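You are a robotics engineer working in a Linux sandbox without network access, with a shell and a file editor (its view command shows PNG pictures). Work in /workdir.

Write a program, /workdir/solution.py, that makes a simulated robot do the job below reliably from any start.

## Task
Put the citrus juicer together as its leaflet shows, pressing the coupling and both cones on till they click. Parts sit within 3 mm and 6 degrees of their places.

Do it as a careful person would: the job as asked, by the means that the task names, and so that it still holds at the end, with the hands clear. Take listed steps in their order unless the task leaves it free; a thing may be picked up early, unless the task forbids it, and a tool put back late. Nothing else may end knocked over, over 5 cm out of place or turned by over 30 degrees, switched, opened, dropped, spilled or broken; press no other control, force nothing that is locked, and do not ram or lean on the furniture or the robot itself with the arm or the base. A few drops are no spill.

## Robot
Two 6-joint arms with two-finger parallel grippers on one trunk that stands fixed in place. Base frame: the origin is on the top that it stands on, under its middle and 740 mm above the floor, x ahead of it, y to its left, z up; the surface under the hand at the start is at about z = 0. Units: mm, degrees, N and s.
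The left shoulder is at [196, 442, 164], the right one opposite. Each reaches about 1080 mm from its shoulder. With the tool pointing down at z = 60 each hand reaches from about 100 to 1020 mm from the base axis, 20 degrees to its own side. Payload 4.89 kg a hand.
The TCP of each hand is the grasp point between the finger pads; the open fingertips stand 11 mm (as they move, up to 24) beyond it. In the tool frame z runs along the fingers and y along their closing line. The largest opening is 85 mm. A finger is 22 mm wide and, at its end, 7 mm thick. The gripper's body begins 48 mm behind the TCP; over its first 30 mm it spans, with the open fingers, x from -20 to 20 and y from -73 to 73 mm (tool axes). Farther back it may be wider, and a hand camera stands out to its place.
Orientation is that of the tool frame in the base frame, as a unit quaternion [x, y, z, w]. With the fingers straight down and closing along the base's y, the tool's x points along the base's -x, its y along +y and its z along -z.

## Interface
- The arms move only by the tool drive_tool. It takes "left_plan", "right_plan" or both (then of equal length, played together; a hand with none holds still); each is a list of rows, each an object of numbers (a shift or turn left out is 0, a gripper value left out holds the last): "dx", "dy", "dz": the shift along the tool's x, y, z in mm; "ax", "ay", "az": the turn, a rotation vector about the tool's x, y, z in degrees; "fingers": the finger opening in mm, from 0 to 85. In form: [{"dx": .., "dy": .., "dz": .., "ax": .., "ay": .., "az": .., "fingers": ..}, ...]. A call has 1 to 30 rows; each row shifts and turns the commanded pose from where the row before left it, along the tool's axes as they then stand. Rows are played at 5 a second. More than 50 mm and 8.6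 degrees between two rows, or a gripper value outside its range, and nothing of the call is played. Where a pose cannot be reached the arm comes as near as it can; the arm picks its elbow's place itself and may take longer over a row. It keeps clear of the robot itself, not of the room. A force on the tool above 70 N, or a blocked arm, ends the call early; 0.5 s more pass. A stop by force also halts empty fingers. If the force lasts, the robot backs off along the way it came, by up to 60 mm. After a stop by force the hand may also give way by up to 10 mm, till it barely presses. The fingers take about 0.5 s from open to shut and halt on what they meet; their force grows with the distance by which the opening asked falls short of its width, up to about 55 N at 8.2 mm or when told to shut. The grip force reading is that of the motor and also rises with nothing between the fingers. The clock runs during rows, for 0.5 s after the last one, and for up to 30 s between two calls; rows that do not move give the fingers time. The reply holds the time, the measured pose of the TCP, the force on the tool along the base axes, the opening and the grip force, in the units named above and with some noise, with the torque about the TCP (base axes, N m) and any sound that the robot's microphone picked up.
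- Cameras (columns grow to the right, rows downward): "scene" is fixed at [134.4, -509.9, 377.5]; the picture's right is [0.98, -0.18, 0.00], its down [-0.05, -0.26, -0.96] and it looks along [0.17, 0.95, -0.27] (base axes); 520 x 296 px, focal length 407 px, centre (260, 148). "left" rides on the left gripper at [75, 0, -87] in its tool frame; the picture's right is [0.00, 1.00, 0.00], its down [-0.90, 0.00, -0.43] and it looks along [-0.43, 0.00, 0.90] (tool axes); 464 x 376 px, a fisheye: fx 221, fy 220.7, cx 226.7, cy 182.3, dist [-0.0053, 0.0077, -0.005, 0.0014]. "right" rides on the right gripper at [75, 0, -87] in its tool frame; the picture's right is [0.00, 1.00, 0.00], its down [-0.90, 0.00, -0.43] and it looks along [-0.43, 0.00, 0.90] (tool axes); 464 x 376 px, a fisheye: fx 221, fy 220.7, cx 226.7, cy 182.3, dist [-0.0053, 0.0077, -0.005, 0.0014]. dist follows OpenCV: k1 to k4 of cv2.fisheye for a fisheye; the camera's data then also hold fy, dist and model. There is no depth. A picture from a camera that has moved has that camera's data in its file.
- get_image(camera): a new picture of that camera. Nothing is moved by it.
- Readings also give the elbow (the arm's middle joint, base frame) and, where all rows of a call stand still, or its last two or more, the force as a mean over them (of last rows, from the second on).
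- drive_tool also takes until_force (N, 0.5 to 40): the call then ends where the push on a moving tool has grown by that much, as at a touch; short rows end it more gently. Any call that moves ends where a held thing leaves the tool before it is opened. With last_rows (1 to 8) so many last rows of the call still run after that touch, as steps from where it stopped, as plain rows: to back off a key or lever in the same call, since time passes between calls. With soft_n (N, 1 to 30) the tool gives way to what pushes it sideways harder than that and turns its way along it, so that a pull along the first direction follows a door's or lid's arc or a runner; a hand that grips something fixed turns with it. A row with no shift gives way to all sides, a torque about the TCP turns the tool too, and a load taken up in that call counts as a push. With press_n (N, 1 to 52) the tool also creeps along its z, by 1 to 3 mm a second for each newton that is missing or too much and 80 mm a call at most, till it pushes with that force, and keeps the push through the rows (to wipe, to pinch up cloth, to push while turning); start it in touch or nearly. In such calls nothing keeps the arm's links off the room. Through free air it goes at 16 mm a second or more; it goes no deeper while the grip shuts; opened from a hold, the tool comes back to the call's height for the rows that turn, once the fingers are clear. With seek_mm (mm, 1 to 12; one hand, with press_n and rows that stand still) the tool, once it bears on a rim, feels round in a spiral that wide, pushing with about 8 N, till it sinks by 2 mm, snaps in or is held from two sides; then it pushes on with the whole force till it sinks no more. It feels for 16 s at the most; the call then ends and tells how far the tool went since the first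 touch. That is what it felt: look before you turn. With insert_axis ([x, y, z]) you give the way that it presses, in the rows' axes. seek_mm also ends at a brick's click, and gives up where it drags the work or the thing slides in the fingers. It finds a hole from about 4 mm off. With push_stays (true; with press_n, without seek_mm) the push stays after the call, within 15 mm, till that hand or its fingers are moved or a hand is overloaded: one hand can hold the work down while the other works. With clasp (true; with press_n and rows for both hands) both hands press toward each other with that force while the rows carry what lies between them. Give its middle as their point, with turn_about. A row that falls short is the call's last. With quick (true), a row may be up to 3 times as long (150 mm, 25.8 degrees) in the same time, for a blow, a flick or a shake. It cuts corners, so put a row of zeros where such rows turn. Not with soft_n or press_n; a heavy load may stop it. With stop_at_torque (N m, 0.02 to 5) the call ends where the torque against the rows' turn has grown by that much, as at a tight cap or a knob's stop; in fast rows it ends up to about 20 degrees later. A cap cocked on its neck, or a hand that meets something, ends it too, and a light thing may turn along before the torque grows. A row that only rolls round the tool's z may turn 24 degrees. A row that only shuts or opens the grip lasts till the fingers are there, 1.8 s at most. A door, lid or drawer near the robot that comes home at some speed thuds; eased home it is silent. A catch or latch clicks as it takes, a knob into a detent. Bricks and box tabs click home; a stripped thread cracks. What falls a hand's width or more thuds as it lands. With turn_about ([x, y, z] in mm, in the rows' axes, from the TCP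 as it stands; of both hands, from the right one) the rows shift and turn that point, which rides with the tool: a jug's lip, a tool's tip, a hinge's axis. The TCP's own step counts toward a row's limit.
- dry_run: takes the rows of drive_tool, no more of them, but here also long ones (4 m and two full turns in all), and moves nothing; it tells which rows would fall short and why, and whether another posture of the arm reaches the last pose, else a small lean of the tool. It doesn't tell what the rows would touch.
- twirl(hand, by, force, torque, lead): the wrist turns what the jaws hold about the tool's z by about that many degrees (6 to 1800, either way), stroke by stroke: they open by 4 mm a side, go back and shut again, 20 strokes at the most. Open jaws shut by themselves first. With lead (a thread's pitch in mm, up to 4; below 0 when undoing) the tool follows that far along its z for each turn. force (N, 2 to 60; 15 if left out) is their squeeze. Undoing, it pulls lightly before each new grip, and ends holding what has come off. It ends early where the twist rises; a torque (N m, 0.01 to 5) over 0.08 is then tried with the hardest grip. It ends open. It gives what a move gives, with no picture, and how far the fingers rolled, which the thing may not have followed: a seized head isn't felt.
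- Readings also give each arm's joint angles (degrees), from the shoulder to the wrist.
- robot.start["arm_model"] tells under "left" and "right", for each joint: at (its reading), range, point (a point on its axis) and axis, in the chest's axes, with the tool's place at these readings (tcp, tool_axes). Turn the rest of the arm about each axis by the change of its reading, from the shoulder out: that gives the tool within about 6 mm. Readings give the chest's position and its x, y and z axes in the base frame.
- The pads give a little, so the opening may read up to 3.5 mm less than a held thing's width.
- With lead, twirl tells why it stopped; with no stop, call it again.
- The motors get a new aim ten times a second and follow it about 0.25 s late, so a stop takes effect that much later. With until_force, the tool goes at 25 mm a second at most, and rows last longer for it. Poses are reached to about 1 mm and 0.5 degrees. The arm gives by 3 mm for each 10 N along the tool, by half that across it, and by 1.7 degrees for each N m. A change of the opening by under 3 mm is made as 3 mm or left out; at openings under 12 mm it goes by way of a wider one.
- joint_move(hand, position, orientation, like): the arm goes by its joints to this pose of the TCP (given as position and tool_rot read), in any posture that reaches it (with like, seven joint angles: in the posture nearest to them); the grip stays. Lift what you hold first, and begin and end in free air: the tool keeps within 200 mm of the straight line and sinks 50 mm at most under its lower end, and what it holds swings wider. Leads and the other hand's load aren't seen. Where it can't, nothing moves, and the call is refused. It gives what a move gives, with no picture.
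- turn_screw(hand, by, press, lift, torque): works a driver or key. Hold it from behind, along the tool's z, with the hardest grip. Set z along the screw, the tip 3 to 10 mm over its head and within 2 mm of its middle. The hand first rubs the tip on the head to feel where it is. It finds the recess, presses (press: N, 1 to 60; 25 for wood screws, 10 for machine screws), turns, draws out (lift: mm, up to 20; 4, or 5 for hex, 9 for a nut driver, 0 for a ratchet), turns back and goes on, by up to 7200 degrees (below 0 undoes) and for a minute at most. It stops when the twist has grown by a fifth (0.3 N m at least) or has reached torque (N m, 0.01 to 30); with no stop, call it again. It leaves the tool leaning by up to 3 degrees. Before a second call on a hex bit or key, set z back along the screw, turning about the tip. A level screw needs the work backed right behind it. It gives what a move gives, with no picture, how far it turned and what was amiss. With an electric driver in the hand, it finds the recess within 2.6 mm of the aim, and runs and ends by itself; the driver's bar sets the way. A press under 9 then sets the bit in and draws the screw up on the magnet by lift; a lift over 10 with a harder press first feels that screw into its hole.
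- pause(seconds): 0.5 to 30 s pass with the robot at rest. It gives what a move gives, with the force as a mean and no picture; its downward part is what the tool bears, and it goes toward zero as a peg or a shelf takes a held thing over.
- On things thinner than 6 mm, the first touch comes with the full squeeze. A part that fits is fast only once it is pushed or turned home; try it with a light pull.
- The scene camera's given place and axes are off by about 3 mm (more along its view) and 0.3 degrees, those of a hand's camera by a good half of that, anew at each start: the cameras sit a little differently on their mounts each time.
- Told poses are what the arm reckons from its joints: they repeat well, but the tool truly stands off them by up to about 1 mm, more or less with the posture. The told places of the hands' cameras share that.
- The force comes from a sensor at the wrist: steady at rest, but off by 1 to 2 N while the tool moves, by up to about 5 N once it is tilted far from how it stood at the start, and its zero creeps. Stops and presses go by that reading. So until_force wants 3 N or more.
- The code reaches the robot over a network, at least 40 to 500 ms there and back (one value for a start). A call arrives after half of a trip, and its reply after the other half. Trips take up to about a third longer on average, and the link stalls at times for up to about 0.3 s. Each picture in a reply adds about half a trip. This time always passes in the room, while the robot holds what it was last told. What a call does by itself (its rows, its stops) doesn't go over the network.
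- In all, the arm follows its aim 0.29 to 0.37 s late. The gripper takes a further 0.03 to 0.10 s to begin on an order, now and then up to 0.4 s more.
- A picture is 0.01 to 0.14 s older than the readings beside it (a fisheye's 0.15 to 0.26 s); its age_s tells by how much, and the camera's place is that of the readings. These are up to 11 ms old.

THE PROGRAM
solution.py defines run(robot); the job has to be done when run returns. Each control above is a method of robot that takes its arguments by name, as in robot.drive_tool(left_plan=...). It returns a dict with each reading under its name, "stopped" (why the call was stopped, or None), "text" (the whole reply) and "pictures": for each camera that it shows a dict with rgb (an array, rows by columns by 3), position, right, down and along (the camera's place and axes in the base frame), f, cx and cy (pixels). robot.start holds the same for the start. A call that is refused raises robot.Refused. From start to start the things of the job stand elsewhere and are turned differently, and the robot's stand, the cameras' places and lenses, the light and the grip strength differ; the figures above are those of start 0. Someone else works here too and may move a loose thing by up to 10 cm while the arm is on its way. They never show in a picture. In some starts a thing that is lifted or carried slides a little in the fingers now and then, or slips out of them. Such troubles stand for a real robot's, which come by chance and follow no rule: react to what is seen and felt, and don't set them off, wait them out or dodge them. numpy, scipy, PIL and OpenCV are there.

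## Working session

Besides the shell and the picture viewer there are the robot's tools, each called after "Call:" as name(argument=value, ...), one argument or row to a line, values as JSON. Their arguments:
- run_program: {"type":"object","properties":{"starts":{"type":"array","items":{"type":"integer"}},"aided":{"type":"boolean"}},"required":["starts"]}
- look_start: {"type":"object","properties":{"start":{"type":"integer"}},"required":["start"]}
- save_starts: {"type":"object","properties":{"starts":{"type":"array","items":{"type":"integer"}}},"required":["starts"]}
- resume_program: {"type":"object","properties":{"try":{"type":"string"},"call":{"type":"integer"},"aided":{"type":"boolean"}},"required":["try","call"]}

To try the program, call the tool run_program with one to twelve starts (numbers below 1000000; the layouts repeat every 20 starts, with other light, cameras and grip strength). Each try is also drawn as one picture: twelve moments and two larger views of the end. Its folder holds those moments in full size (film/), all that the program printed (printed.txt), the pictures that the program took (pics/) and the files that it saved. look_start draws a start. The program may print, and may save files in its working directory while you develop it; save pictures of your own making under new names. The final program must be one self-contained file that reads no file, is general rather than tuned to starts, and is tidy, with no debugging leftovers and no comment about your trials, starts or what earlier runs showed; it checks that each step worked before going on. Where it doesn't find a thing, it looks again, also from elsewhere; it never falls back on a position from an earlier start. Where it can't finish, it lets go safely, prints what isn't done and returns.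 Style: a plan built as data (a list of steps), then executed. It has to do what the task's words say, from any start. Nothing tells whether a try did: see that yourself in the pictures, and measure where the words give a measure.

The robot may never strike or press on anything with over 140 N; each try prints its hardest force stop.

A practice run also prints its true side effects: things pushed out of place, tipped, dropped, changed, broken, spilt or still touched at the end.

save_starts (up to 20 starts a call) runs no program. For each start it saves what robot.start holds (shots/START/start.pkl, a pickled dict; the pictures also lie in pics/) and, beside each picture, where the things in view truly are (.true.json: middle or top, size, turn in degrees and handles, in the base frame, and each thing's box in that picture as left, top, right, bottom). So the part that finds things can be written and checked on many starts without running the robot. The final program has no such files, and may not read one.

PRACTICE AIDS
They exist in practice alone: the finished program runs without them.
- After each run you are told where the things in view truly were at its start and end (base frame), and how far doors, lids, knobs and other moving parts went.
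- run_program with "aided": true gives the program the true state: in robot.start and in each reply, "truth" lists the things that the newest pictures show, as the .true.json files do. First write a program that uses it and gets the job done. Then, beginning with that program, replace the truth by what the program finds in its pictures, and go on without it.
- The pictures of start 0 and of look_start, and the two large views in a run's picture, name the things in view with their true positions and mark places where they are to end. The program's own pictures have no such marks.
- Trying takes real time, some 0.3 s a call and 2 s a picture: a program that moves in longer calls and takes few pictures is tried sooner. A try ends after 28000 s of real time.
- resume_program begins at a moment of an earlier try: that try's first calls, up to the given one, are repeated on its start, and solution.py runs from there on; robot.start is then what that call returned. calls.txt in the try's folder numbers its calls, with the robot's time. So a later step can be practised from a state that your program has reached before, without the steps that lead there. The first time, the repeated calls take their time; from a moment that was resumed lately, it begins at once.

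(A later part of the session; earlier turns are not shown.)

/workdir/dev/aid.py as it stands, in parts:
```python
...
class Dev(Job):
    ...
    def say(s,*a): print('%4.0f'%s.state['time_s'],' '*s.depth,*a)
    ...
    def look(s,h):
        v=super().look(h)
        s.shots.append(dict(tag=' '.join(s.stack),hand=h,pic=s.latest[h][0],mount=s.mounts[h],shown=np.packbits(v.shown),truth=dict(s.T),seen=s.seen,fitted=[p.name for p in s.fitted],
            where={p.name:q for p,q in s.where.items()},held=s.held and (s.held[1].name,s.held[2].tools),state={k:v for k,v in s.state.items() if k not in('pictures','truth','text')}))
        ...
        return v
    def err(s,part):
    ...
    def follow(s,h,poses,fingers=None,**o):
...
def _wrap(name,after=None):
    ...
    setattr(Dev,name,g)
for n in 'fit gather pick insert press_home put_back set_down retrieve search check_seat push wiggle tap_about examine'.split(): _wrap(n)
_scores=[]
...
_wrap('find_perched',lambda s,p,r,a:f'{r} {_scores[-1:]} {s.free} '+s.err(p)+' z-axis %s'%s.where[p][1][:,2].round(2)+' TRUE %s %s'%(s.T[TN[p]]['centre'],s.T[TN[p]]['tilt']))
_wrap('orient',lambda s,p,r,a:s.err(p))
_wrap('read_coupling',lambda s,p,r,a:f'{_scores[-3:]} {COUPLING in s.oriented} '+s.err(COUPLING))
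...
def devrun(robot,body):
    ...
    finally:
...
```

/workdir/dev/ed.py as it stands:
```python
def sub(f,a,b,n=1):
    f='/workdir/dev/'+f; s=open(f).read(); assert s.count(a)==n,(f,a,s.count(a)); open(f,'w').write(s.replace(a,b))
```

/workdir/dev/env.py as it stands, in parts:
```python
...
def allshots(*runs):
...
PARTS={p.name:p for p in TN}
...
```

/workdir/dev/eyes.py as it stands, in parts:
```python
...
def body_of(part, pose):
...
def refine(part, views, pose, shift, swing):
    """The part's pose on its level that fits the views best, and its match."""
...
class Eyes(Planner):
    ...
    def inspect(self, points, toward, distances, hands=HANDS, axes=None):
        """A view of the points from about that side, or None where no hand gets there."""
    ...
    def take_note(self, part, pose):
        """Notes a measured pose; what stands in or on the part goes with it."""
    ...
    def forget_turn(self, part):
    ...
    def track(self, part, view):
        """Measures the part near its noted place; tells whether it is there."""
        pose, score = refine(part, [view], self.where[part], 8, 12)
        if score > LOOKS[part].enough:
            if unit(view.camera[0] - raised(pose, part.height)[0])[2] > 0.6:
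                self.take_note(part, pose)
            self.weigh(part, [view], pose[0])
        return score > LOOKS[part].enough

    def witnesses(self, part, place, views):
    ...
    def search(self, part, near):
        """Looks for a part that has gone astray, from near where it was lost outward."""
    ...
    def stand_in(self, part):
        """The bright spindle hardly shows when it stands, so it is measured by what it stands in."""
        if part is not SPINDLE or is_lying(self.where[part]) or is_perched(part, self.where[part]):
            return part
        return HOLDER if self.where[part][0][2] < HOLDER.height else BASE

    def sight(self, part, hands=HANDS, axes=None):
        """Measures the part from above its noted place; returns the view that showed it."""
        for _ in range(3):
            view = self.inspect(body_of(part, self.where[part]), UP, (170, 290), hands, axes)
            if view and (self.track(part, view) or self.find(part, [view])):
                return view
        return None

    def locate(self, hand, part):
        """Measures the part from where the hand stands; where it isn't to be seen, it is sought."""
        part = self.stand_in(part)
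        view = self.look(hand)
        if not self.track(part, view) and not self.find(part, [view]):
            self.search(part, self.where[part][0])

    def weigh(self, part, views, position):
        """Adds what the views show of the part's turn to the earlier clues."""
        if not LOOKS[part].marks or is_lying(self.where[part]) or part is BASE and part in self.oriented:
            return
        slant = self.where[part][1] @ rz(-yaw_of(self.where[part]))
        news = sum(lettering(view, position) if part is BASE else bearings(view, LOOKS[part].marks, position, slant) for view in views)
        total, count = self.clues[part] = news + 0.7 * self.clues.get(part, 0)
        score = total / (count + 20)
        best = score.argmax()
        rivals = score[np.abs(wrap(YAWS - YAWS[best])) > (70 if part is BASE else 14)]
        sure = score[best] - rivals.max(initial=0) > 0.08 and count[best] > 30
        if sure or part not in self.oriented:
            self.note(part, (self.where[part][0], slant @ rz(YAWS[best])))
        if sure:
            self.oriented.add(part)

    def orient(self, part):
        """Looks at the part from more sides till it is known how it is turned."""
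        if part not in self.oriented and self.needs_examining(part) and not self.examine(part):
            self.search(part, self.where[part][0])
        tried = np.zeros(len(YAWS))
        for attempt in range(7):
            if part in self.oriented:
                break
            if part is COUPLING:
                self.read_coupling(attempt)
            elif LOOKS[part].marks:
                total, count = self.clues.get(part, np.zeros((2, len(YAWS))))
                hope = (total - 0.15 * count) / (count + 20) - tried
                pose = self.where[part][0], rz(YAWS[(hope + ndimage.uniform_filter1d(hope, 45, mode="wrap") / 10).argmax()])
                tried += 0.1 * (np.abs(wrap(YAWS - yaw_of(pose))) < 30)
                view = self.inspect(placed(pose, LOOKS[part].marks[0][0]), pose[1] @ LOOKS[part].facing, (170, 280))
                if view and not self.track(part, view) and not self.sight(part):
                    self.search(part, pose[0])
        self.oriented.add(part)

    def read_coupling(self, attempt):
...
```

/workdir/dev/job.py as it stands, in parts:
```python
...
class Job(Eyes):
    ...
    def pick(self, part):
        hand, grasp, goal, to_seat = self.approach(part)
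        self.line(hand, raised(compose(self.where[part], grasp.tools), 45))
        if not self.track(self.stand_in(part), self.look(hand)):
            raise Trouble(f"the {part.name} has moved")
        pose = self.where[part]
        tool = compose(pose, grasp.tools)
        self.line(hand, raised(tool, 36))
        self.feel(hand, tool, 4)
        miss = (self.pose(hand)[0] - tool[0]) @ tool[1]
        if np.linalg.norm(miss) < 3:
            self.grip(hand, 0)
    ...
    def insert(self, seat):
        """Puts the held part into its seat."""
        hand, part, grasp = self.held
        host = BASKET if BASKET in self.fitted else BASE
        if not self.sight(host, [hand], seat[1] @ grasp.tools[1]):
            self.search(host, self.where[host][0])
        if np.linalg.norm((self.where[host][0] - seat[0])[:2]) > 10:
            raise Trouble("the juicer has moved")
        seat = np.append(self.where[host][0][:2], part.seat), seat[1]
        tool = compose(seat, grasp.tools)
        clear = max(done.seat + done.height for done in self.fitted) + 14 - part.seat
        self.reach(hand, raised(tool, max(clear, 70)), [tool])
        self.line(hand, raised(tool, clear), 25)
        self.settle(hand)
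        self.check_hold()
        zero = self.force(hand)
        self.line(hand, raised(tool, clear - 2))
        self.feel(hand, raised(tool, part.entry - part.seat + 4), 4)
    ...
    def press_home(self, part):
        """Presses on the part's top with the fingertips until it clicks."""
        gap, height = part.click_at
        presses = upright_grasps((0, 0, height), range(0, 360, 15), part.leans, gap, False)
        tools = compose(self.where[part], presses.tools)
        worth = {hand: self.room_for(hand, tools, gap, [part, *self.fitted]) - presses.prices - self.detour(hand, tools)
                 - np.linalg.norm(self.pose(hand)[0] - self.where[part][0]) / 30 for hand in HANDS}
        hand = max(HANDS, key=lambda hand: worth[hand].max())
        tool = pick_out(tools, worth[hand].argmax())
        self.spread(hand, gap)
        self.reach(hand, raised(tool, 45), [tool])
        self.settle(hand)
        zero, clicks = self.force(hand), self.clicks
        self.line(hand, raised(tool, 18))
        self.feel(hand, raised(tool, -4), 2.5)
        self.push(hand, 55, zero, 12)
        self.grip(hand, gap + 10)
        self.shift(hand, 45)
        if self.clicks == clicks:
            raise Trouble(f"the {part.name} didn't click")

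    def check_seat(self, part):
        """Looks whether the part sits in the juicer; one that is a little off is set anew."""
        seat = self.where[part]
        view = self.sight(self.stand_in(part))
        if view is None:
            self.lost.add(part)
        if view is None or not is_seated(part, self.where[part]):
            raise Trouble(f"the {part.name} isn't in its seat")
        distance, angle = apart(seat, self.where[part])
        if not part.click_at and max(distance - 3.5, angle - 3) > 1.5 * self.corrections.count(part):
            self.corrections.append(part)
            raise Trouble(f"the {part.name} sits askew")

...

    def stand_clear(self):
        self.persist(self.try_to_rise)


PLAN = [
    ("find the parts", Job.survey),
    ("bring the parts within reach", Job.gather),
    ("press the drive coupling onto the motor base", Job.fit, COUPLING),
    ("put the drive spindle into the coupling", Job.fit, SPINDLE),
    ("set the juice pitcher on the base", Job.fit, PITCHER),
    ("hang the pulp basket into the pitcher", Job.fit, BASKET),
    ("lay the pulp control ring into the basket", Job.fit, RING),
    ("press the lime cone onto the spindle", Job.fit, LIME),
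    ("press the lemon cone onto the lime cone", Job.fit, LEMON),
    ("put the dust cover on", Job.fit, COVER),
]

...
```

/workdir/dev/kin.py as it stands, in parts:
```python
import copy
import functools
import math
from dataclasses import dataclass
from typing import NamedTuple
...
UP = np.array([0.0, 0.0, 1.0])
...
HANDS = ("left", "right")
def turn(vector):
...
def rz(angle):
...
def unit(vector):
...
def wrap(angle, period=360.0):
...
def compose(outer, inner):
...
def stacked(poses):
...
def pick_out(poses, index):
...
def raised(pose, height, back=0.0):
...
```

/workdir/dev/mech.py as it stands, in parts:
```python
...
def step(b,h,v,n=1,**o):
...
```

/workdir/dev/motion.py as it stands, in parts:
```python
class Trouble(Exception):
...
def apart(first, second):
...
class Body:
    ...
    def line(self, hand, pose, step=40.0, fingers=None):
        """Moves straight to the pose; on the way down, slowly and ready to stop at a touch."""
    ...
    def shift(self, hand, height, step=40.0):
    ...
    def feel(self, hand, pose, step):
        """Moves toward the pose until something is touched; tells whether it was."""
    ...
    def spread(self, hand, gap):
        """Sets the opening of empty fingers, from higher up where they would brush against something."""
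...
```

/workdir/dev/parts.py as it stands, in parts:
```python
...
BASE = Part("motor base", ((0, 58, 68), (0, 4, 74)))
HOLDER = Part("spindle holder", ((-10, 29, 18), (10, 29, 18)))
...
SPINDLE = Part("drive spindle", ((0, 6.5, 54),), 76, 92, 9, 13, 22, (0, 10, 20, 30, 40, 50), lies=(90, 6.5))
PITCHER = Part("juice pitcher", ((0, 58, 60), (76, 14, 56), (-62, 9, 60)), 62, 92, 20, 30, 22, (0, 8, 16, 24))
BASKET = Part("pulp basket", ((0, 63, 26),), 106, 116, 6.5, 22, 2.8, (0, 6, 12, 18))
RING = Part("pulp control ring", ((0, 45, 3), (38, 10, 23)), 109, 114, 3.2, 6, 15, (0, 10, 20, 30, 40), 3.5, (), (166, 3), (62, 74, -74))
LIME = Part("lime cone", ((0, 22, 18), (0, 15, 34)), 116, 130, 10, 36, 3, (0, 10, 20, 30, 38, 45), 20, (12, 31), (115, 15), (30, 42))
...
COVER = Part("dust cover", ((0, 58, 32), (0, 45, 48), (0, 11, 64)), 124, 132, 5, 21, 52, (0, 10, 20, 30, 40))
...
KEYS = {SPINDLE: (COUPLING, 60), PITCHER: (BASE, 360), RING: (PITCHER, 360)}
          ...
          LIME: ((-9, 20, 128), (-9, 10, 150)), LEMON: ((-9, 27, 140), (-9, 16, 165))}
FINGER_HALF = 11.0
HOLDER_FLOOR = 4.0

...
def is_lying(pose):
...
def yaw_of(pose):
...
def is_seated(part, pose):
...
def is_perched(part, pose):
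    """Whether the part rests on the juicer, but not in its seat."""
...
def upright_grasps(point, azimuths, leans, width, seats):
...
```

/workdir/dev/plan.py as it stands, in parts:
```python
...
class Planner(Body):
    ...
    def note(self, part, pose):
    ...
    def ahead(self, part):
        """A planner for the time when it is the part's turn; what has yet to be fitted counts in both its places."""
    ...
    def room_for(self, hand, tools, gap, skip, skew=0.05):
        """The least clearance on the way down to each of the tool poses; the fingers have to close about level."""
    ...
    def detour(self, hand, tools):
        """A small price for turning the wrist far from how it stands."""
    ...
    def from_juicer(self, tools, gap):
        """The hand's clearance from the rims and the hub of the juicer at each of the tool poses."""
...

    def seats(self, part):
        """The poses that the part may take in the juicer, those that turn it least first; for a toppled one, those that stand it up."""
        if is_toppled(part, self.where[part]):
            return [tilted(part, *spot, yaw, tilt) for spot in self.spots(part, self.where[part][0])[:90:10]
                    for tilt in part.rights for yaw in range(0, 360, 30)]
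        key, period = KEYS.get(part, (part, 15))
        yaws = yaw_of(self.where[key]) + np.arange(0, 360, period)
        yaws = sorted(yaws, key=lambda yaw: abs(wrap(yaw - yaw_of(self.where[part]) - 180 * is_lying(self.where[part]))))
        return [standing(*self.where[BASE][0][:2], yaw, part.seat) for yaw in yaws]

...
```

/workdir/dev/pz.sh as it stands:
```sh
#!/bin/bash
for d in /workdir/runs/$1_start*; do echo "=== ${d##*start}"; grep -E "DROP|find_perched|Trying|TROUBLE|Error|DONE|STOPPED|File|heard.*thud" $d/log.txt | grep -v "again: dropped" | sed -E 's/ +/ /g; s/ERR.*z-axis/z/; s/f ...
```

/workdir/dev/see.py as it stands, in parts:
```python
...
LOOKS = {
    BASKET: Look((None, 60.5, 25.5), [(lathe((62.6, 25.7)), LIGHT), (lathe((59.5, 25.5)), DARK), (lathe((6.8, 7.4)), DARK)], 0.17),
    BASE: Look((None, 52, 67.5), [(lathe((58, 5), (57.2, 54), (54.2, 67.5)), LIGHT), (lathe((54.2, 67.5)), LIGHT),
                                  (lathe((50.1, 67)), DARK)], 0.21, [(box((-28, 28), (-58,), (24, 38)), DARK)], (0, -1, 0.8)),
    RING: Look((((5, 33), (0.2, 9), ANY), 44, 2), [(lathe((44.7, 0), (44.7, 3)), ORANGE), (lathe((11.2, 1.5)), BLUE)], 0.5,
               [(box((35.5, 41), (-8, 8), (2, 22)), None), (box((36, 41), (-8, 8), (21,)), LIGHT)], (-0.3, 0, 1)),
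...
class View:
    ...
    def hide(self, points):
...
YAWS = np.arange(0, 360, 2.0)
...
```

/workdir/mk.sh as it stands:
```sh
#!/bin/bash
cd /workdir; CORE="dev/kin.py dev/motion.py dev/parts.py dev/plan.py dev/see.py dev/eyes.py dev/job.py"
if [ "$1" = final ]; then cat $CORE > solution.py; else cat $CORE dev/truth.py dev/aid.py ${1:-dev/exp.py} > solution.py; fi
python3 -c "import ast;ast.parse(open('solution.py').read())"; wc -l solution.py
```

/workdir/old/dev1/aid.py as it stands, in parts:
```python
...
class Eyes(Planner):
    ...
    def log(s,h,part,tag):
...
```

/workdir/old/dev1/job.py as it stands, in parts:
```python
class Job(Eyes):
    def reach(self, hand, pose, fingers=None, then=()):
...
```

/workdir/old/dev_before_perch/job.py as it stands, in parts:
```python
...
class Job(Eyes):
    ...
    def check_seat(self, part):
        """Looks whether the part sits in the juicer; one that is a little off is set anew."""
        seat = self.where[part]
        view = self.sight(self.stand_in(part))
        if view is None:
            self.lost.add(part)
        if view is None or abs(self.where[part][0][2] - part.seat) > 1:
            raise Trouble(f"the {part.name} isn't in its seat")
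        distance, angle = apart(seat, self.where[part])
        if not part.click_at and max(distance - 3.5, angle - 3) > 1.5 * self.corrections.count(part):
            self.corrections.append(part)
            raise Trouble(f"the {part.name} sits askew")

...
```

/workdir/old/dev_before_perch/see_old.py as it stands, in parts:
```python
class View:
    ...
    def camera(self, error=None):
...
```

```bash
cd /workdir && cat > /tmp/e3.py <<'EOF'
exec(open('/workdir/dev/ed.py').read())
sub('parts.py','''FINGER_HALF = 11.0
''','''# The handle and the tab: how far out and how deep down the fingers straddle them, and their width.
LEVERS = {PITCHER: (80, 42, 8), RING: (40, 17, 20)}
FINGER_HALF = 11.0
''')
sub('plan.py','''    def seats(self, part):
''','''    def best_tool(self, part, grasps, turns=(0,)):
        """The best hand and tool pose (in the part's frame) to work on a seated part while it makes the turns."""
        position, axes = self.where[part]
        worth = {hand: -grasps.prices - self.detour(hand, compose(self.where[part], grasps.tools))
                 - math.dist(self.pose(hand)[0], position) / 30 for hand in HANDS}
        for hand, angle in itertools.product(HANDS, turns):
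            tools = compose((position, axes @ rz(angle)), grasps.tools)
            room = self.room_for(hand, tools, grasps.width, [part, *self.fitted])
            worth[hand] += (room + 4 * np.minimum(self.from_juicer(tools, grasps.width), 3)) / len(turns)
        hand = max(HANDS, key=lambda hand: worth[hand].max())
        if worth[hand].max() < -60:
            raise Trouble(f"no hand reaches the {part.name}")
        return hand, pick_out(grasps.tools, worth[hand].argmax())

    def seats(self, part):
''')
sub('kin.py','import functools\n','import functools\nimport itertools\n')
sub('job.py','''        presses = upright_grasps((0, 0, height), range(0, 360, 15), part.leans, gap, False)
        tools = compose(self.where[part], presses.tools)
        worth = {hand: self.room_for(hand, tools, gap, [part, *self.fitted]) - presses.prices - self.detour(hand, tools)
                 - np.linalg.norm(self.pose(hand)[0] - self.where[part][0]) / 30 for hand in HANDS}
        hand = max(HANDS, key=lambda hand: worth[hand].max())
        tool = pick_out(tools, worth[hand].argmax())
''','''        hand, tool = self.best_tool(part, upright_grasps((0, 0, height), range(0, 360, 15), part.leans, gap, False))
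        tool = compose(self.where[part], tool)
''')
sub('job.py','''    def check_seat(self, part):
        """Looks whether the part sits in the juicer; one that is a little off is set anew."""
        seat = self.where[part]
        view = self.sight(self.stand_in(part))
        if view is None:
            self.lost.add(part)
        if view is None or abs(self.where[part][0][2] - part.seat) > 1:
'''.replace("abs(self.where[part][0][2] - part.seat) > 1","not is_seated(part, self.where[part])"),'''    def twist(self, part):
        """By how much a seated part has to be turned to agree with the part that sets its turn."""
        return wrap(yaw_of(self.where[KEYS[part][0]]) - yaw_of(self.where[part]))

    def straighten(self, part):
        """Turns a seated part toward its place, with its handle or tab between the open fingers."""
        def turns():
            angle = np.clip(self.twist(part), -25, 25)
            return [*np.linspace(0, angle + math.copysign(math.degrees(4.5 / radius), angle), 12), angle]

        radius, height, width = LEVERS[part]
        forks = upright_grasps((radius, 0, height), (0, 180), (0, 10, 20, 30, 40), width + 9, False)
        hand, fork = self.best_tool(part, forks, turns()[::11])
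        self.spread(hand, forks.width)
        self.reach(hand, raised(compose(self.where[part], fork), 60), [compose(self.where[part], fork)])
        self.track(part, self.look(hand))
        position, axes = self.where[part]
        arc = [compose((position, axes @ rz(angle)), fork) for angle in turns()]
        self.line(hand, raised(arc[0], 30))
        if not self.feel(hand, arc[0], 4) and not self.follow(hand, arc[1:], until_force=8):
            self.note(part, (position, axes @ rz(turns()[-1])))
        self.shift(hand, 60, 15)

    def check_seat(self, part):
        """Looks whether the part sits in the juicer; one that is a little off is set anew."""
        seat = self.where[part]
        view = self.sight(part)
        if view is None:
            self.lost.add(part)
        if view is None or not is_seated(part, self.where[part]):
''')
sub('job.py','''        distance, angle = apart(seat, self.where[part])
        if not part.click_at and max(distance - 3.5, angle - 3) > 1.5 * self.corrections.count(part):
''','''        if not part.click_at and math.dist(seat[0], self.where[part][0]) > 3.5 + 1.5 * self.corrections.count(part):
''')
sub('job.py','''    def stand_clear(self):''','''    def align(self, part):
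        """Measures how a seated part is turned and corrects it; where that fails, it says so and lets the job go on."""
        for attempt in range(10):
            try:
                self.orient_anew(part)
                if abs(self.twist(part)) > 3 and attempt == 0:
                    self.orient_anew(KEYS[part][0])
                if abs(self.twist(part)) < 3 + 0.2 * attempt:
                    return
                self.straighten(part)
            except Trouble as trouble:
                print(f"Trying again: {trouble}.")
        print(f"Not done: the {part.name} is still turned by {abs(self.twist(part)):.0f} degrees.")

    def stand_clear(self):''')
sub('job.py','''    ("hang the pulp basket into the pitcher", Job.fit, BASKET),
    ("lay the pulp control ring into the basket", Job.fit, RING),
''','''    ("turn the pitcher's handle to its side of the base", Job.align, PITCHER),
    ("hang the pulp basket into the pitcher", Job.fit, BASKET),
    ("see that the handle has stayed there", Job.align, PITCHER),
    ("lay the pulp control ring into the basket", Job.fit, RING),
    ("turn the ring's tab toward the handle", Job.align, RING),
''')
sub('job.py','''    ("put the dust cover on", Job.fit, COVER),
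''','''    ("check the handle once more", Job.align, PITCHER),
    ("check the tab once more", Job.align, RING),
    ("put the dust cover on", Job.fit, COVER),
''')
sub('job.py','''        host = BASKET if BASKET in self.fitted else BASE
''','''        host = self.stand_in(BASE)
''')
sub('job.py','''        seat = np.append(self.where[host][0][:2], part.seat), seat[1]
''','''        middle = self.where[host][0][:2]
        seat = np.append(middle + np.clip((self.where[BASE][0][:2] - middle) / 2, -0.6, 0.6), part.seat), seat[1]
''')
sub('job.py','self.track(self.stand_in(part), self.look(hand))','self.track(part, self.look(hand))')
sub('eyes.py','''        pose, score = refine(part, [view], self.where[part], 8, 12)
        if score > LOOKS[part].enough:
            if unit(view.camera[0] - raised(pose, part.height)[0])[2] > 0.6:
                self.take_note(part, pose)
            self.weigh(part, [view], pose[0])
        return score > LOOKS[part].enough
''','''        shown = self.stand_in(part)
        pose, score = refine(shown, [view], self.where[shown], 8, 12)
        if score > LOOKS[shown].enough:
            if unit(view.camera[0] - raised(pose, shown.height)[0])[2] > 0.6:
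                self.take_note(shown, pose)
            if shown is not part:
                view.hide(body_of(shown, pose))
            self.weigh(part, [view], np.append(pose[0][:2], self.where[part][0][2]))
        return score > LOOKS[shown].enough
''')
sub('eyes.py','''        """The bright spindle hardly shows when it stands, so it is measured by what it stands in."""
        if part is not SPINDLE or is_lying(self.where[part]) or is_perched(part, self.where[part]):
            return part
        return HOLDER if self.where[part][0][2] < HOLDER.height else BASE
''','''        """What the part is measured by: the bright spindle hardly shows when it stands, and the basket hides what is below."""
        if part is SPINDLE and not is_lying(self.where[part]):
            return HOLDER if self.where[part][0][2] < HOLDER.height else BASE
        return BASKET if part in (BASE, PITCHER) and BASKET in self.fitted else part
''')
sub('eyes.py','''        for _ in range(3):
            view = self.inspect(body_of(part, self.where[part]), UP''','''        part = self.stand_in(part)
        for _ in range(3):
            view = self.inspect(body_of(part, self.where[part]), UP''')
sub('eyes.py','''        if sure or part not in self.oriented:
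            self.note(part, (self.where[part][0], slant @ rz(YAWS[best])))
''','''        if sure or part not in (*self.oriented, *self.fitted[1:]):
            before, at, after = score[[best - 1, best, (best + 1) % len(YAWS)]]
            self.note(part, (self.where[part][0], slant @ rz(YAWS[best] + (after - before) / (2 * at - before - after + 1e-6))))
''')
sub('eyes.py','''        if sure or part not in (*self.oriented, *self.fitted[1:]):''','''        if sure or part not in self.oriented and (part not in self.fitted or len(self.fitted) == 1):''')
sub('eyes.py','''                total, count = self.clues.get(part, np.zeros((2, len(YAWS))))
                hope = (total - 0.15 * count) / (count + 20) - tried
''','''                total, count = self.clues.get(part, np.zeros((2, len(YAWS))))
                hope = (total - 0.15 * count) / (count + 20) + 0.02 * np.cos(np.radians(YAWS - yaw_of(self.where[part]))) - tried
''')
sub('eyes.py','''                    self.search(part, pose[0])
        self.oriented.add(part)
''','''                    self.search(self.stand_in(part), pose[0])
        self.oriented.add(part)

    def orient_anew(self, part):
        self.forget_turn(part)
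        self.orient(part)
''')
sub('aid.py',"tap_about examine'.split()","tap_about examine align straighten'.split()")
sub('aid.py',"_wrap('orient',","_wrap('orient_anew',lambda s,p,r,a:s.err(p))\n_wrap('orient',")
EOF
python3 /tmp/e3.py && cat > dev/exp_twist.py <<'EOF'

def body(job):
    seed=int(job.robot.start['pictures']['scene']['rgb'].astype(int).sum()); rng=np.random.default_rng(seed)
    try:
        for words,step,*a in PLAN:
            if step.__name__=='align' and rng.random()<0.7:
                part=a[0]; known={p:job.where[p] for p in (PITCHER,RING)}
                ang=rng.choice([-1,1])*rng.choice([6,10,15,24]); target=yaw_of(job.where[part])+ang
                job.twist=lambda p:wrap(target-yaw_of(job.where[p]))
                try: job.straighten(part); job.say('TWISTED',part.name,ang)
                except Trouble as e: job.say('Trying (twist)',e)
                del job.twist
                for p in known: job.note(p,known[p])
            getattr(job,step.__name__)(*a)
    finally: job.stand_clear()
def run(robot): devrun(robot,body)
EOF
./mk.sh dev/exp_twist.py; cat > /tmp/g6.py <<'EOF'
exec(open('/workdir/dev/env.py').read())
seen=set()
for run in (21,22,23,24,25,26,29,30,31):
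  for s,S in allshots(run):
    X=[x for x in S if x['tag'].startswith('fit:')]
    if s%20 in seen or not X: continue
    seen.add(s%20); x=X[0]
    L=open(f'/workdir/runs/{run:03d}_start{s}/log.txt').read()
    import re; m=re.search(r'wall (\S+) leaflet \(.*?([\d.]+)\).*?([-\d.]+)\)',L)
    J=Job(_R); J.state=x['state']; J.room.wall=float(m.group(1)); J.room.leaflet=(float(m.group(2)),float(m.group(3))); J.room.right_end=J.room.wall-960
    for n,p in x['where'].items(): J.note(PARTS[n],p)
    out=[]
    for nxt,part in ((BASKET,PITCHER),(RING,PITCHER),(LIME,RING),(COVER,PITCHER),(COVER,RING)):
        A=J.ahead(nxt)
        for p in A.fitted[1:]: A.note(p,raised(J.where[BASE],p.seat))
        r,h,w=LEVERS[part]; F=upright_grasps((r,0,h),(0,180),(0,10,20,30,40),w+9,False)
        try: hand,f=A.best_tool(part,F,(-10,10)); out.append('%s%d/%.0f'%(hand[0],math.degrees(math.acos(min(1,-f[1][2,2]))),A.from_juicer(compose(A.where[part],stacked([f])),w+9)[0]))
        except Trouble: out.append('XXX')
    print(s,*out)
EOF
python3 /tmp/g6.py
```

```text
1878 solution.py
0 l0/10 l0/6 l20/2 l0/6 l20/2
1 r0/10 r0/6 r20/2 r0/6 r20/2
2 l0/10 l0/6 l20/2 l0/6 l20/2
3 l0/10 l0/6 l20/2 l0/6 l20/2
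11 XXX XXX r29/3 XXX r29/3
4 l0/10 l0/6 l29/3 l0/6 l29/3
5 l0/10 l0/6 l29/3 l0/6 l29/3
6 l0/10 l0/6 l20/2 l0/6 l20/2
10 r0/10 r0/6 r29/3 r0/6 r29/3
12 l0/10 l0/6 l20/2 l0/6 l20/2
13 l0/10 l0/6 l20/2 l0/6 l20/2
14 l0/10 l0/6 l29/3 l0/6 l29/3
7 r0/10 r0/6 r29/3 r0/6 r29/3
8 r0/10 r0/6 r20/2 r0/6 r20/2
9 l0/10 l0/6 l20/2 l0/6 l20/2
117 l0/10 l0/6 l29/3 l0/6 l29/3
16 l0/10 l0/6 l20/2 l0/6 l20/2
19 l0/10 l0/6 l29/3 l0/6 l29/3
215 r0/10 r0/6 r29/3 r0/6 r29/3
218 r0/10 r0/6 r20/2 r0/6 r20/2
```

```bash
cd /workdir && cat > /tmp/e4.py <<'EOF'
exec(open('/workdir/dev/ed.py').read())
sub('eyes.py','''        if sure or part not in self.oriented and (part not in self.fitted or len(self.fitted) == 1):''','''        if sure or part not in self.oriented:''')
sub('eyes.py','''        tried = np.zeros(len(YAWS))
''','''        doubt = -0.02 * np.cos(np.radians(YAWS - yaw_of(self.where[part])))
''')
sub('eyes.py',''' + 0.02 * np.cos(np.radians(YAWS - yaw_of(self.where[part]))) - tried
''',''' - doubt
''')
sub('eyes.py','tried += 0.1','doubt += 0.1')
sub('eyes.py','''        """Looks at the part from more sides till it is known how it is turned."""''','''        """Looks at the part from more sides to see how it is turned; tells whether that is now sure."""''')
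sub('eyes.py','''                    self.search(self.stand_in(part), pose[0])
        self.oriented.add(part)

    def orient_anew(self, part):
        self.forget_turn(part)
        self.orient(part)
''','''                    self.search(self.stand_in(part), pose[0])
        sure = part in self.oriented
        self.oriented.add(part)
        return sure

    def orient_anew(self, part):
        known = self.where[part][1]
        self.forget_turn(part)
        if not self.orient(part):
            self.note(part, (self.where[part][0], known))
''')
sub('job.py','''        if not part.click_at and math.dist(seat[0], self.where[part][0]) > 3.5 + 1.5 * self.corrections.count(part):
''','''        distance, angle = apart(seat, self.where[part])
        if not part.click_at and max(distance - 3.5, angle - 5) > 1.5 * self.corrections.count(part):
''')
sub('aid.py',"_wrap('orient',lambda s,p,r,a:s.err(p))","_wrap('orient',lambda s,p,r,a:f'{r} '+s.err(p))")
EOF
python3 /tmp/e4.py && ./mk.sh dev/exp_twist.py
```

```text
1883 solution.py
```

Call:
run_program(
  starts=[220,221,223,225,227,231,237],
  aided=true,
)

```text
start 220: the program ran to its end; ended at 136 s after 67 calls; force stops 0; side effects: none; picture: runs/032_start220/film.png
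truly, at the start (base frame, mm): juicer motor base middle [350.0, 291.0, 37.0], turned 0.0 degrees; drive spindle middle [209.0, 456.0, 31.0], turned -65.0 degrees; juice pitcher middle [445.0, 516.0, 30.0], turned 0.0 degrees; pulp basket middle [421.0, 120.0, 13.0], turned -41.0 degrees; pulp control ring middle [188.0, 322.0, 12.0], turned 35.0 degrees; dust cover middle [334.0, 731.0, 32.0], turned -39.0 degrees; drive coupling middle [384.0, 396.0, 11.0], turned -76.0 degrees; lime cone middle [289.0, 69.0, 17.0], turned -173.0 degrees; lemon cone middle [286.0, 534.0, 23.0], turned -175.0 degrees; spindle holder middle [209.0, 456.0, 9.0], turned -65.0 degrees; brass thumb nut middle [326.0, -175.0, 8.0], turned -90.0 degrees; brass thumb nut middle [271.0, -175.0, 8.0], turned -90.0 degrees; stand post middle [276.0, -247.0, 51.0], turned -90.0 degrees; glass vase middle [361.0, -305.0, 50.0], turned -90.0 degrees; glass vase middle [441.0, -305.0, 50.0], turned -90.0 degrees; stand post middle [276.0, -303.0, 51.0], turned -90.0 degrees
truly, at the end (base frame, mm):

start 221: the program ran to its end; ended at 735 s after 529 calls; force stops 0; side effects: none; picture: runs/032_start221/film.png
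truly, at the start (base frame, mm): juicer motor base middle [408.0, 129.0, 37.0], turned 104.0 degrees; drive spindle middle [244.0, 199.0, 31.0], turned -72.0 degrees; juice pitcher middle [443.0, 290.0, 30.0], turned 1.0 degrees; pulp basket middle [413.0, -54.0, 13.0], turned 8.0 degrees; pulp control ring middle [209.0, -155.0, 12.0], turned 42.0 degrees; dust cover middle [402.0, 461.0, 32.0], turned 153.0 degrees; drive coupling middle [166.0, 206.0, 11.0], turned -88.0 degrees; lime cone middle [289.0, 21.0, 17.0], turned -62.0 degrees; lemon cone middle [253.0, 400.0, 23.0], turned -73.0 degrees; citrus juicer leaflet middle [640.0, 100.0, 133.0], turned -90.0 degrees; spindle holder middle [244.0, 199.0, 9.0], turned -72.0 degrees
truly, at the end (base frame, mm): juicer motor base middle [408.0, 129.0, 37.0], turned 104.0 degrees; juice pitcher middle [405.0, 139.0, 92.0], turned 104.0 degrees; pulp basket middle [408.0, 129.0, 119.0], turned 18.0 degrees; pulp control ring middle [408.0, 129.0, 121.0], turned 104.0 degrees; dust cover middle [407.0, 129.0, 157.0], turned 152.0 degrees; lemon cone middle [408.0, 129.0, 142.0], turned -72.0 degrees; citrus juicer leaflet middle [640.0, 100.0, 133.0], turned -90.0 degrees; spindle holder middle [244.0, 199.0, 9.0], turned -72.0 degrees

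start 223: the program ran to its end; ended at 758 s after 546 calls; force stops 0; side effects: none; picture: runs/032_start223/film.png
truly, at the start (base frame, mm): juicer motor base middle [215.0, 355.0, 37.0], turned 177.0 degrees; drive spindle middle [198.0, 486.0, 31.0], turned -117.0 degrees; juice pitcher middle [428.0, 668.0, 30.0], turned -79.0 degrees; pulp basket middle [211.0, 176.0, 13.0], turned -133.0 degrees; pulp control ring middle [381.0, 52.0, 12.0], turned -102.0 degrees; dust cover middle [176.0, 638.0, 32.0], turned 98.0 degrees; drive coupling middle [342.0, 304.0, 11.0], turned 33.0 degrees; lime cone middle [476.0, 489.0, 17.0], turned 37.0 degrees; lemon cone middle [361.0, 457.0, 23.0], turned 101.0 degrees; spindle holder middle [198.0, 486.0, 9.0], turned -117.0 degrees; brass thumb nut middle [326.0, -125.0, 8.0], turned -90.0 degrees; brass thumb nut middle [271.0, -125.0, 8.0], turned -90.0 degrees; stand post middle [276.0, -197.0, 51.0], turned -90.0 degrees
truly, at the end (base frame, mm): juicer motor base middle [215.0, 355.0, 37.0], turned 177.0 degrees; drive spindle middle [215.0, 356.0, 103.0], turned -102.0 degrees; juice pitcher middle [206.0, 356.0, 92.0], turned 178.0 degrees; pulp basket middle [216.0, 356.0, 119.0], turned -13.0 degrees; pulp control ring middle [216.0, 355.0, 121.0], turned 175.0 degrees; dust cover middle [215.0, 355.0, 157.0], turned 97.0 degrees; drive coupling middle [215.0, 355.0, 77.0], turned -102.0 degrees; lime cone middle [215.0, 356.0, 133.0], turned 96.0 degrees; lemon cone middle [215.0, 356.0, 142.0], turned 11.0 degrees; spindle holder middle [198.0, 486.0, 9.0], turned -117.0 degrees; citrus juicer leaflet middle [650.0, 377.0, 133.0], turned -90.0 degrees

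start 225: the program ran to its end; ended at 988 s after 641 calls; force stops 0; side effects: none; picture: runs/032_start225/film.png
truly, at the start (base frame, mm): juicer motor base middle [371.0, 539.0, 37.0], turned -5.0 degrees; drive spindle middle [211.0, 554.0, 31.0], turned -103.0 degrees; juice pitcher middle [423.0, 716.0, 30.0], turned -22.0 degrees; pulp basket middle [386.0, 322.0, 13.0], turned -91.0 degrees; pulp control ring middle [232.0, 344.0, 12.0], turned 138.0 degrees; dust cover middle [393.0, 898.0, 32.0], turned 7.0 degrees; drive coupling middle [273.0, 459.0, 11.0], turned 49.0 degrees; lime cone middle [492.0, 559.0, 17.0], turned -107.0 degrees; lemon cone middle [143.0, 673.0, 23.0], turned 28.0 degrees; stand post middle [276.0, -47.0, 51.0], turned -90.0 degrees; brass thumb nut middle [326.0, 25.0, 8.0], turned -90.0 degrees; glass vase middle [361.0, -105.0, 50.0], turned -90.0 degrees; glass vase middle [441.0, -105.0, 50.0], turned -90.0 degrees; brass thumb nut middle [271.0, 25.0, 8.0], turned -90.0 degrees; stand post middle [276.0, -103.0, 51.0], turned -90.0 degrees; post holder middle [276.0, -75.0, 10.0], turned -90.0 degrees
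truly, at the end (base frame, mm): juicer motor base middle [371.0, 539.0, 37.0], turned -5.0 degrees; juice pitcher middle [380.0, 541.0, 92.0], turned 3.0 degrees; pulp basket middle [371.0, 540.0, 119.0], turned -92.0 degrees; pulp control ring middle [372.0, 540.0, 121.0], turned 3.0 degrees; dust cover middle [372.0, 539.0, 157.0], turned 7.0 degrees; lemon cone middle [371.0, 540.0, 142.0], turned 26.0 degrees; spindle holder middle [211.0, 554.0, 9.0], turned -103.0 degrees; citrus juicer leaflet middle [640.0, 550.0, 133.0], turned -90.0 degrees

start 227: the program ran to its end; ended at 824 s after 506 calls; force stops 0; side effects: none; picture: runs/032_start227/film.png
truly, at the start (base frame, mm): juicer motor base middle [141.0, 146.0, 37.0], turned -168.0 degrees; drive spindle middle [347.0, 231.0, 31.0], turned -84.0 degrees; juice pitcher middle [364.0, 86.0, 30.0], turned -169.0 degrees; pulp basket middle [531.0, -238.0, 13.0], turned -76.0 degrees; pulp control ring middle [146.0, -30.0, 12.0], turned -35.0 degrees; dust cover middle [485.0, 412.0, 32.0], turned 14.0 degrees; drive coupling middle [428.0, -42.0, 11.0], turned 83.0 degrees; lime cone middle [342.0, -93.0, 17.0], turned -154.0 degrees; lemon cone middle [319.0, 357.0, 23.0], turned -117.0 degrees; spindle holder middle [347.0, 231.0, 9.0], turned -84.0 degrees; citrus juicer leaflet middle [633.0, 74.0, 133.0], turned -89.0 degrees
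truly, at the end (base frame, mm): juicer motor base middle [141.0, 146.0, 37.0], turned -168.0 degrees; drive spindle middle [141.0, 146.0, 103.0], turned -81.0 degrees; juice pitcher middle [131.0, 145.0, 92.0], turned -168.0 degrees; pulp basket middle [140.0, 147.0, 119.0], turned -76.0 degrees; pulp control ring middle [140.0, 147.0, 121.0], turned -169.0 degrees; dust cover middle [142.0, 147.0, 157.0], turned 14.0 degrees; drive coupling middle [141.0, 146.0, 77.0], turned -82.0 degrees; lemon cone middle [140.0, 146.0, 142.0], turned -117.0 degrees; spindle holder middle [347.0, 231.0, 9.0], turned -84.0 degrees

start 231: the program ran to its end; ended at 962 s after 660 calls; force stops 0; side effects: none; picture: runs/032_start231/film.png
truly, at the start (base frame, mm): juicer motor base middle [206.0, 319.0, 37.0], turned 163.0 degrees; drive spindle middle [177.0, 478.0, 31.0], turned -72.0 degrees; juice pitcher middle [378.0, 569.0, 30.0], turned -2.0 degrees; pulp basket middle [388.0, 187.0, 13.0], turned 103.0 degrees; pulp control ring middle [99.0, 160.0, 12.0], turned 177.0 degrees; dust cover middle [172.0, 703.0, 32.0], turned -117.0 degrees; drive coupling middle [264.0, 198.0, 11.0], turned 158.0 degrees; lime cone middle [437.0, 402.0, 17.0], turned -149.0 degrees; lemon cone middle [345.0, 443.0, 23.0], turned -62.0 degrees; spindle holder middle [177.0, 478.0, 9.0], turned -72.0 degrees; brass thumb nut middle [276.0, -125.0, 8.0], turned -90.0 degrees; glass vase middle [391.0, -255.0, 50.0], turned -90.0 degrees; brass thumb nut middle [221.0, -125.0, 8.0], turned -90.0 degrees; glass vase middle [311.0, -255.0, 50.0], turned -90.0 degrees; stand post middle [226.0, -197.0, 51.0], turned -90.0 degrees; citrus juicer leaflet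 middle [590.0, 400.0, 133.0], turned -90.0 degrees
truly, at the end (base frame, mm): juicer motor base middle [171.0, 274.0, 37.0], turned 167.0 degrees; juice pitcher middle [162.0, 277.0, 92.0], turned 167.0 degrees; pulp basket middle [171.0, 275.0, 119.0], turned 103.0 degrees; pulp control ring middle [171.0, 276.0, 121.0], turned 169.0 degrees; dust cover middle [170.0, 276.0, 157.0], turned -177.0 degrees; lemon cone middle [171.0, 276.0, 142.0], turned -107.0 degrees; spindle holder middle [177.0, 478.0, 9.0], turned -72.0 degrees

start 237: the program ran to its end; ended at 797 s after 466 calls; force stops 0; side effects: none; picture: runs/032_start237/film.png
truly, at the start (base frame, mm): juicer motor base middle [408.0, 391.0, 37.0], turned 45.0 degrees; drive spindle middle [274.0, 549.0, 31.0], turned -87.0 degrees; juice pitcher middle [438.0, 620.0, 30.0], turned 5.0 degrees; pulp basket middle [449.0, 212.0, 13.0], turned -75.0 degrees; pulp control ring middle [265.0, 116.0, 12.0], turned -163.0 degrees; dust cover middle [136.0, 600.0, 32.0], turned 14.0 degrees; drive coupling middle [174.0, 366.0, 11.0], turned -150.0 degrees; lime cone middle [198.0, 243.0, 17.0], turned -19.0 degrees; lemon cone middle [276.0, 366.0, 23.0], turned 88.0 degrees; spindle holder middle [274.0, 549.0, 9.0], turned -87.0 degrees; brass thumb nut middle [326.0, -125.0, 8.0], turned -90.0 degrees; brass thumb nut middle [271.0, -125.0, 8.0], turned -90.0 degrees; stand post middle [276.0, -197.0, 51.0], turned -90.0 degrees; glass vase middle [361.0, -255.0, 50.0], turned -90.0 degrees; glass vase middle [441.0, -255.0, 50.0], turned -90.0 degrees
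truly, at the end (base frame, mm): juicer motor base middle [408.0, 391.0, 37.0], turned 45.0 degrees; drive spindle middle [408.0, 391.0, 104.0], turned -90.0 degrees; juice pitcher middle [415.0, 398.0, 92.0], turned 44.0 degrees; pulp basket middle [407.0, 392.0, 119.0], turned -71.0 degrees; pulp control ring middle [229.0, 312.0, 3.0], turned 144.0 degrees; dust cover middle [136.0, 600.0, 32.0], turned 14.0 degrees; drive coupling middle [408.0, 391.0, 78.0], turned -30.0 degrees; lime cone middle [198.0, 243.0, 17.0], turned -19.0 degrees; lemon cone middle [276.0, 366.0, 23.0], turned 88.0 degrees; spindle holder middle [274.0, 549.0, 9.0], turned -87.0 degrees; citrus juicer leaflet middle [640.0, 400.0, 133.0], turned -90.0 degrees
```

```bash
cd /workdir && dev/pz.sh 032 && wc -l dev/{kin,motion,parts,plan,see,eyes,job}.py
```

```text
=== 220
 74 heard thud
 74 STOPPED stopped in row 12 (right hand): the held thing left the tool; the commanded pose is now the measured one
! the right arm didn't get through.
 98 FP coupling False [0.73] 0 at [341.5 412.9 121. ] yaw -6 lying z [ 0.99 -0.1 -0. ] TRUE [384.0, 396.0, 11.0] 91
! the coupling isn't to be seen.
 136 FP coupling False [0.73] 0 at [341.5 412.9 121. ] yaw -6 lying z [ 0.99 -0.1 -0. ] TRUE [384.0, 396.0, 11.0] 91
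! the coupling isn't to be seen.
 136 FP coupling False [0.73] 0 at [341.5 412.9 121. ] yaw -6 lying z [ 0.99 -0.1 -0. ] TRUE [384.0, 396.0, 11.0] 91
! the coupling isn't to be seen.
 136 FP coupling False [0.73] 0 at [341.5 412.9 121. ] yaw -6 lying z [ 0.99 -0.1 -0. ] TRUE [384.0, 396.0, 11.0] 91
! the coupling isn't to be seen.
 136 FP coupling False [0.73] 0 at [341.5 412.9 121. ] yaw -6 lying z [ 0.99 -0.1 -0. ] TRUE [384.0, 396.0, 11.0] 91
! the coupling isn't to be seen.
 136 FP coupling False [0.73] 0 at [341.5 412.9 121. ] yaw -6 lying z [ 0.99 -0.1 -0. ] TRUE [384.0, 396.0, 11.0] 91
TROUBLE all tries have failed
=== 221
 462 STOPPED stopped in row 4 (right hand): the held thing left the tool; the commanded pose is now the measured one
DONE
=== 223
 319 Trying (twist) no hand reaches the pitcher
 394 Trying (twist) no hand reaches the pitcher
DONE
=== 225
DONE
=== 227
DONE
=== 231
 326 STOPPED stopped in row 2 (left hand): the arm was blocked (upper arm on something outside); the commanded pose is now the measured one
! the left arm didn't get through.
 328 STOPPED stopped in row 2 (left hand): the arm was blocked (upper arm on something outside); the commanded pose is now the measured one
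! the left arm didn't get through.
 337 STOPPED stopped in row 2 (left hand): the arm was blocked (upper arm on something outside); the commanded pose is now the measured one
! the left arm didn't get through.
 339 STOPPED stopped in row 2 (left hand): the arm was blocked (upper arm on something outside); the commanded pose is now the measured one
! the left arm didn't get through.
 455 Trying (twist) no hand reaches the pitcher
DONE
=== 237
 264 STOPPED stopped in row 4 (left hand): the held thing left the tool; the commanded pose is now the measured one
! the left arm didn't get through.
 645 heard thud
 645 STOPPED stopped in row 11 (left hand): the held thing left the tool; the commanded pose is now the measured one
! the left arm didn't get through.
 705 STOPPED stopped in row 19 (left hand): the held thing left the tool; the commanded pose is now the measured one
! the left arm didn't get through.
 740 FP ring False [0.05] 0.29 at [321.7 386.5 187.8] yaw 11 z [-0.01 0. 1. ] TRUE [229.0, 312.0, 3.0] 166
! no hand reaches the ring.
TROUBLE all tries have failed
  186 dev/kin.py
  282 dev/motion.py
  174 dev/parts.py
  160 dev/plan.py
  261 dev/see.py
  309 dev/eyes.py
  389 dev/job.py
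 1761 total
```

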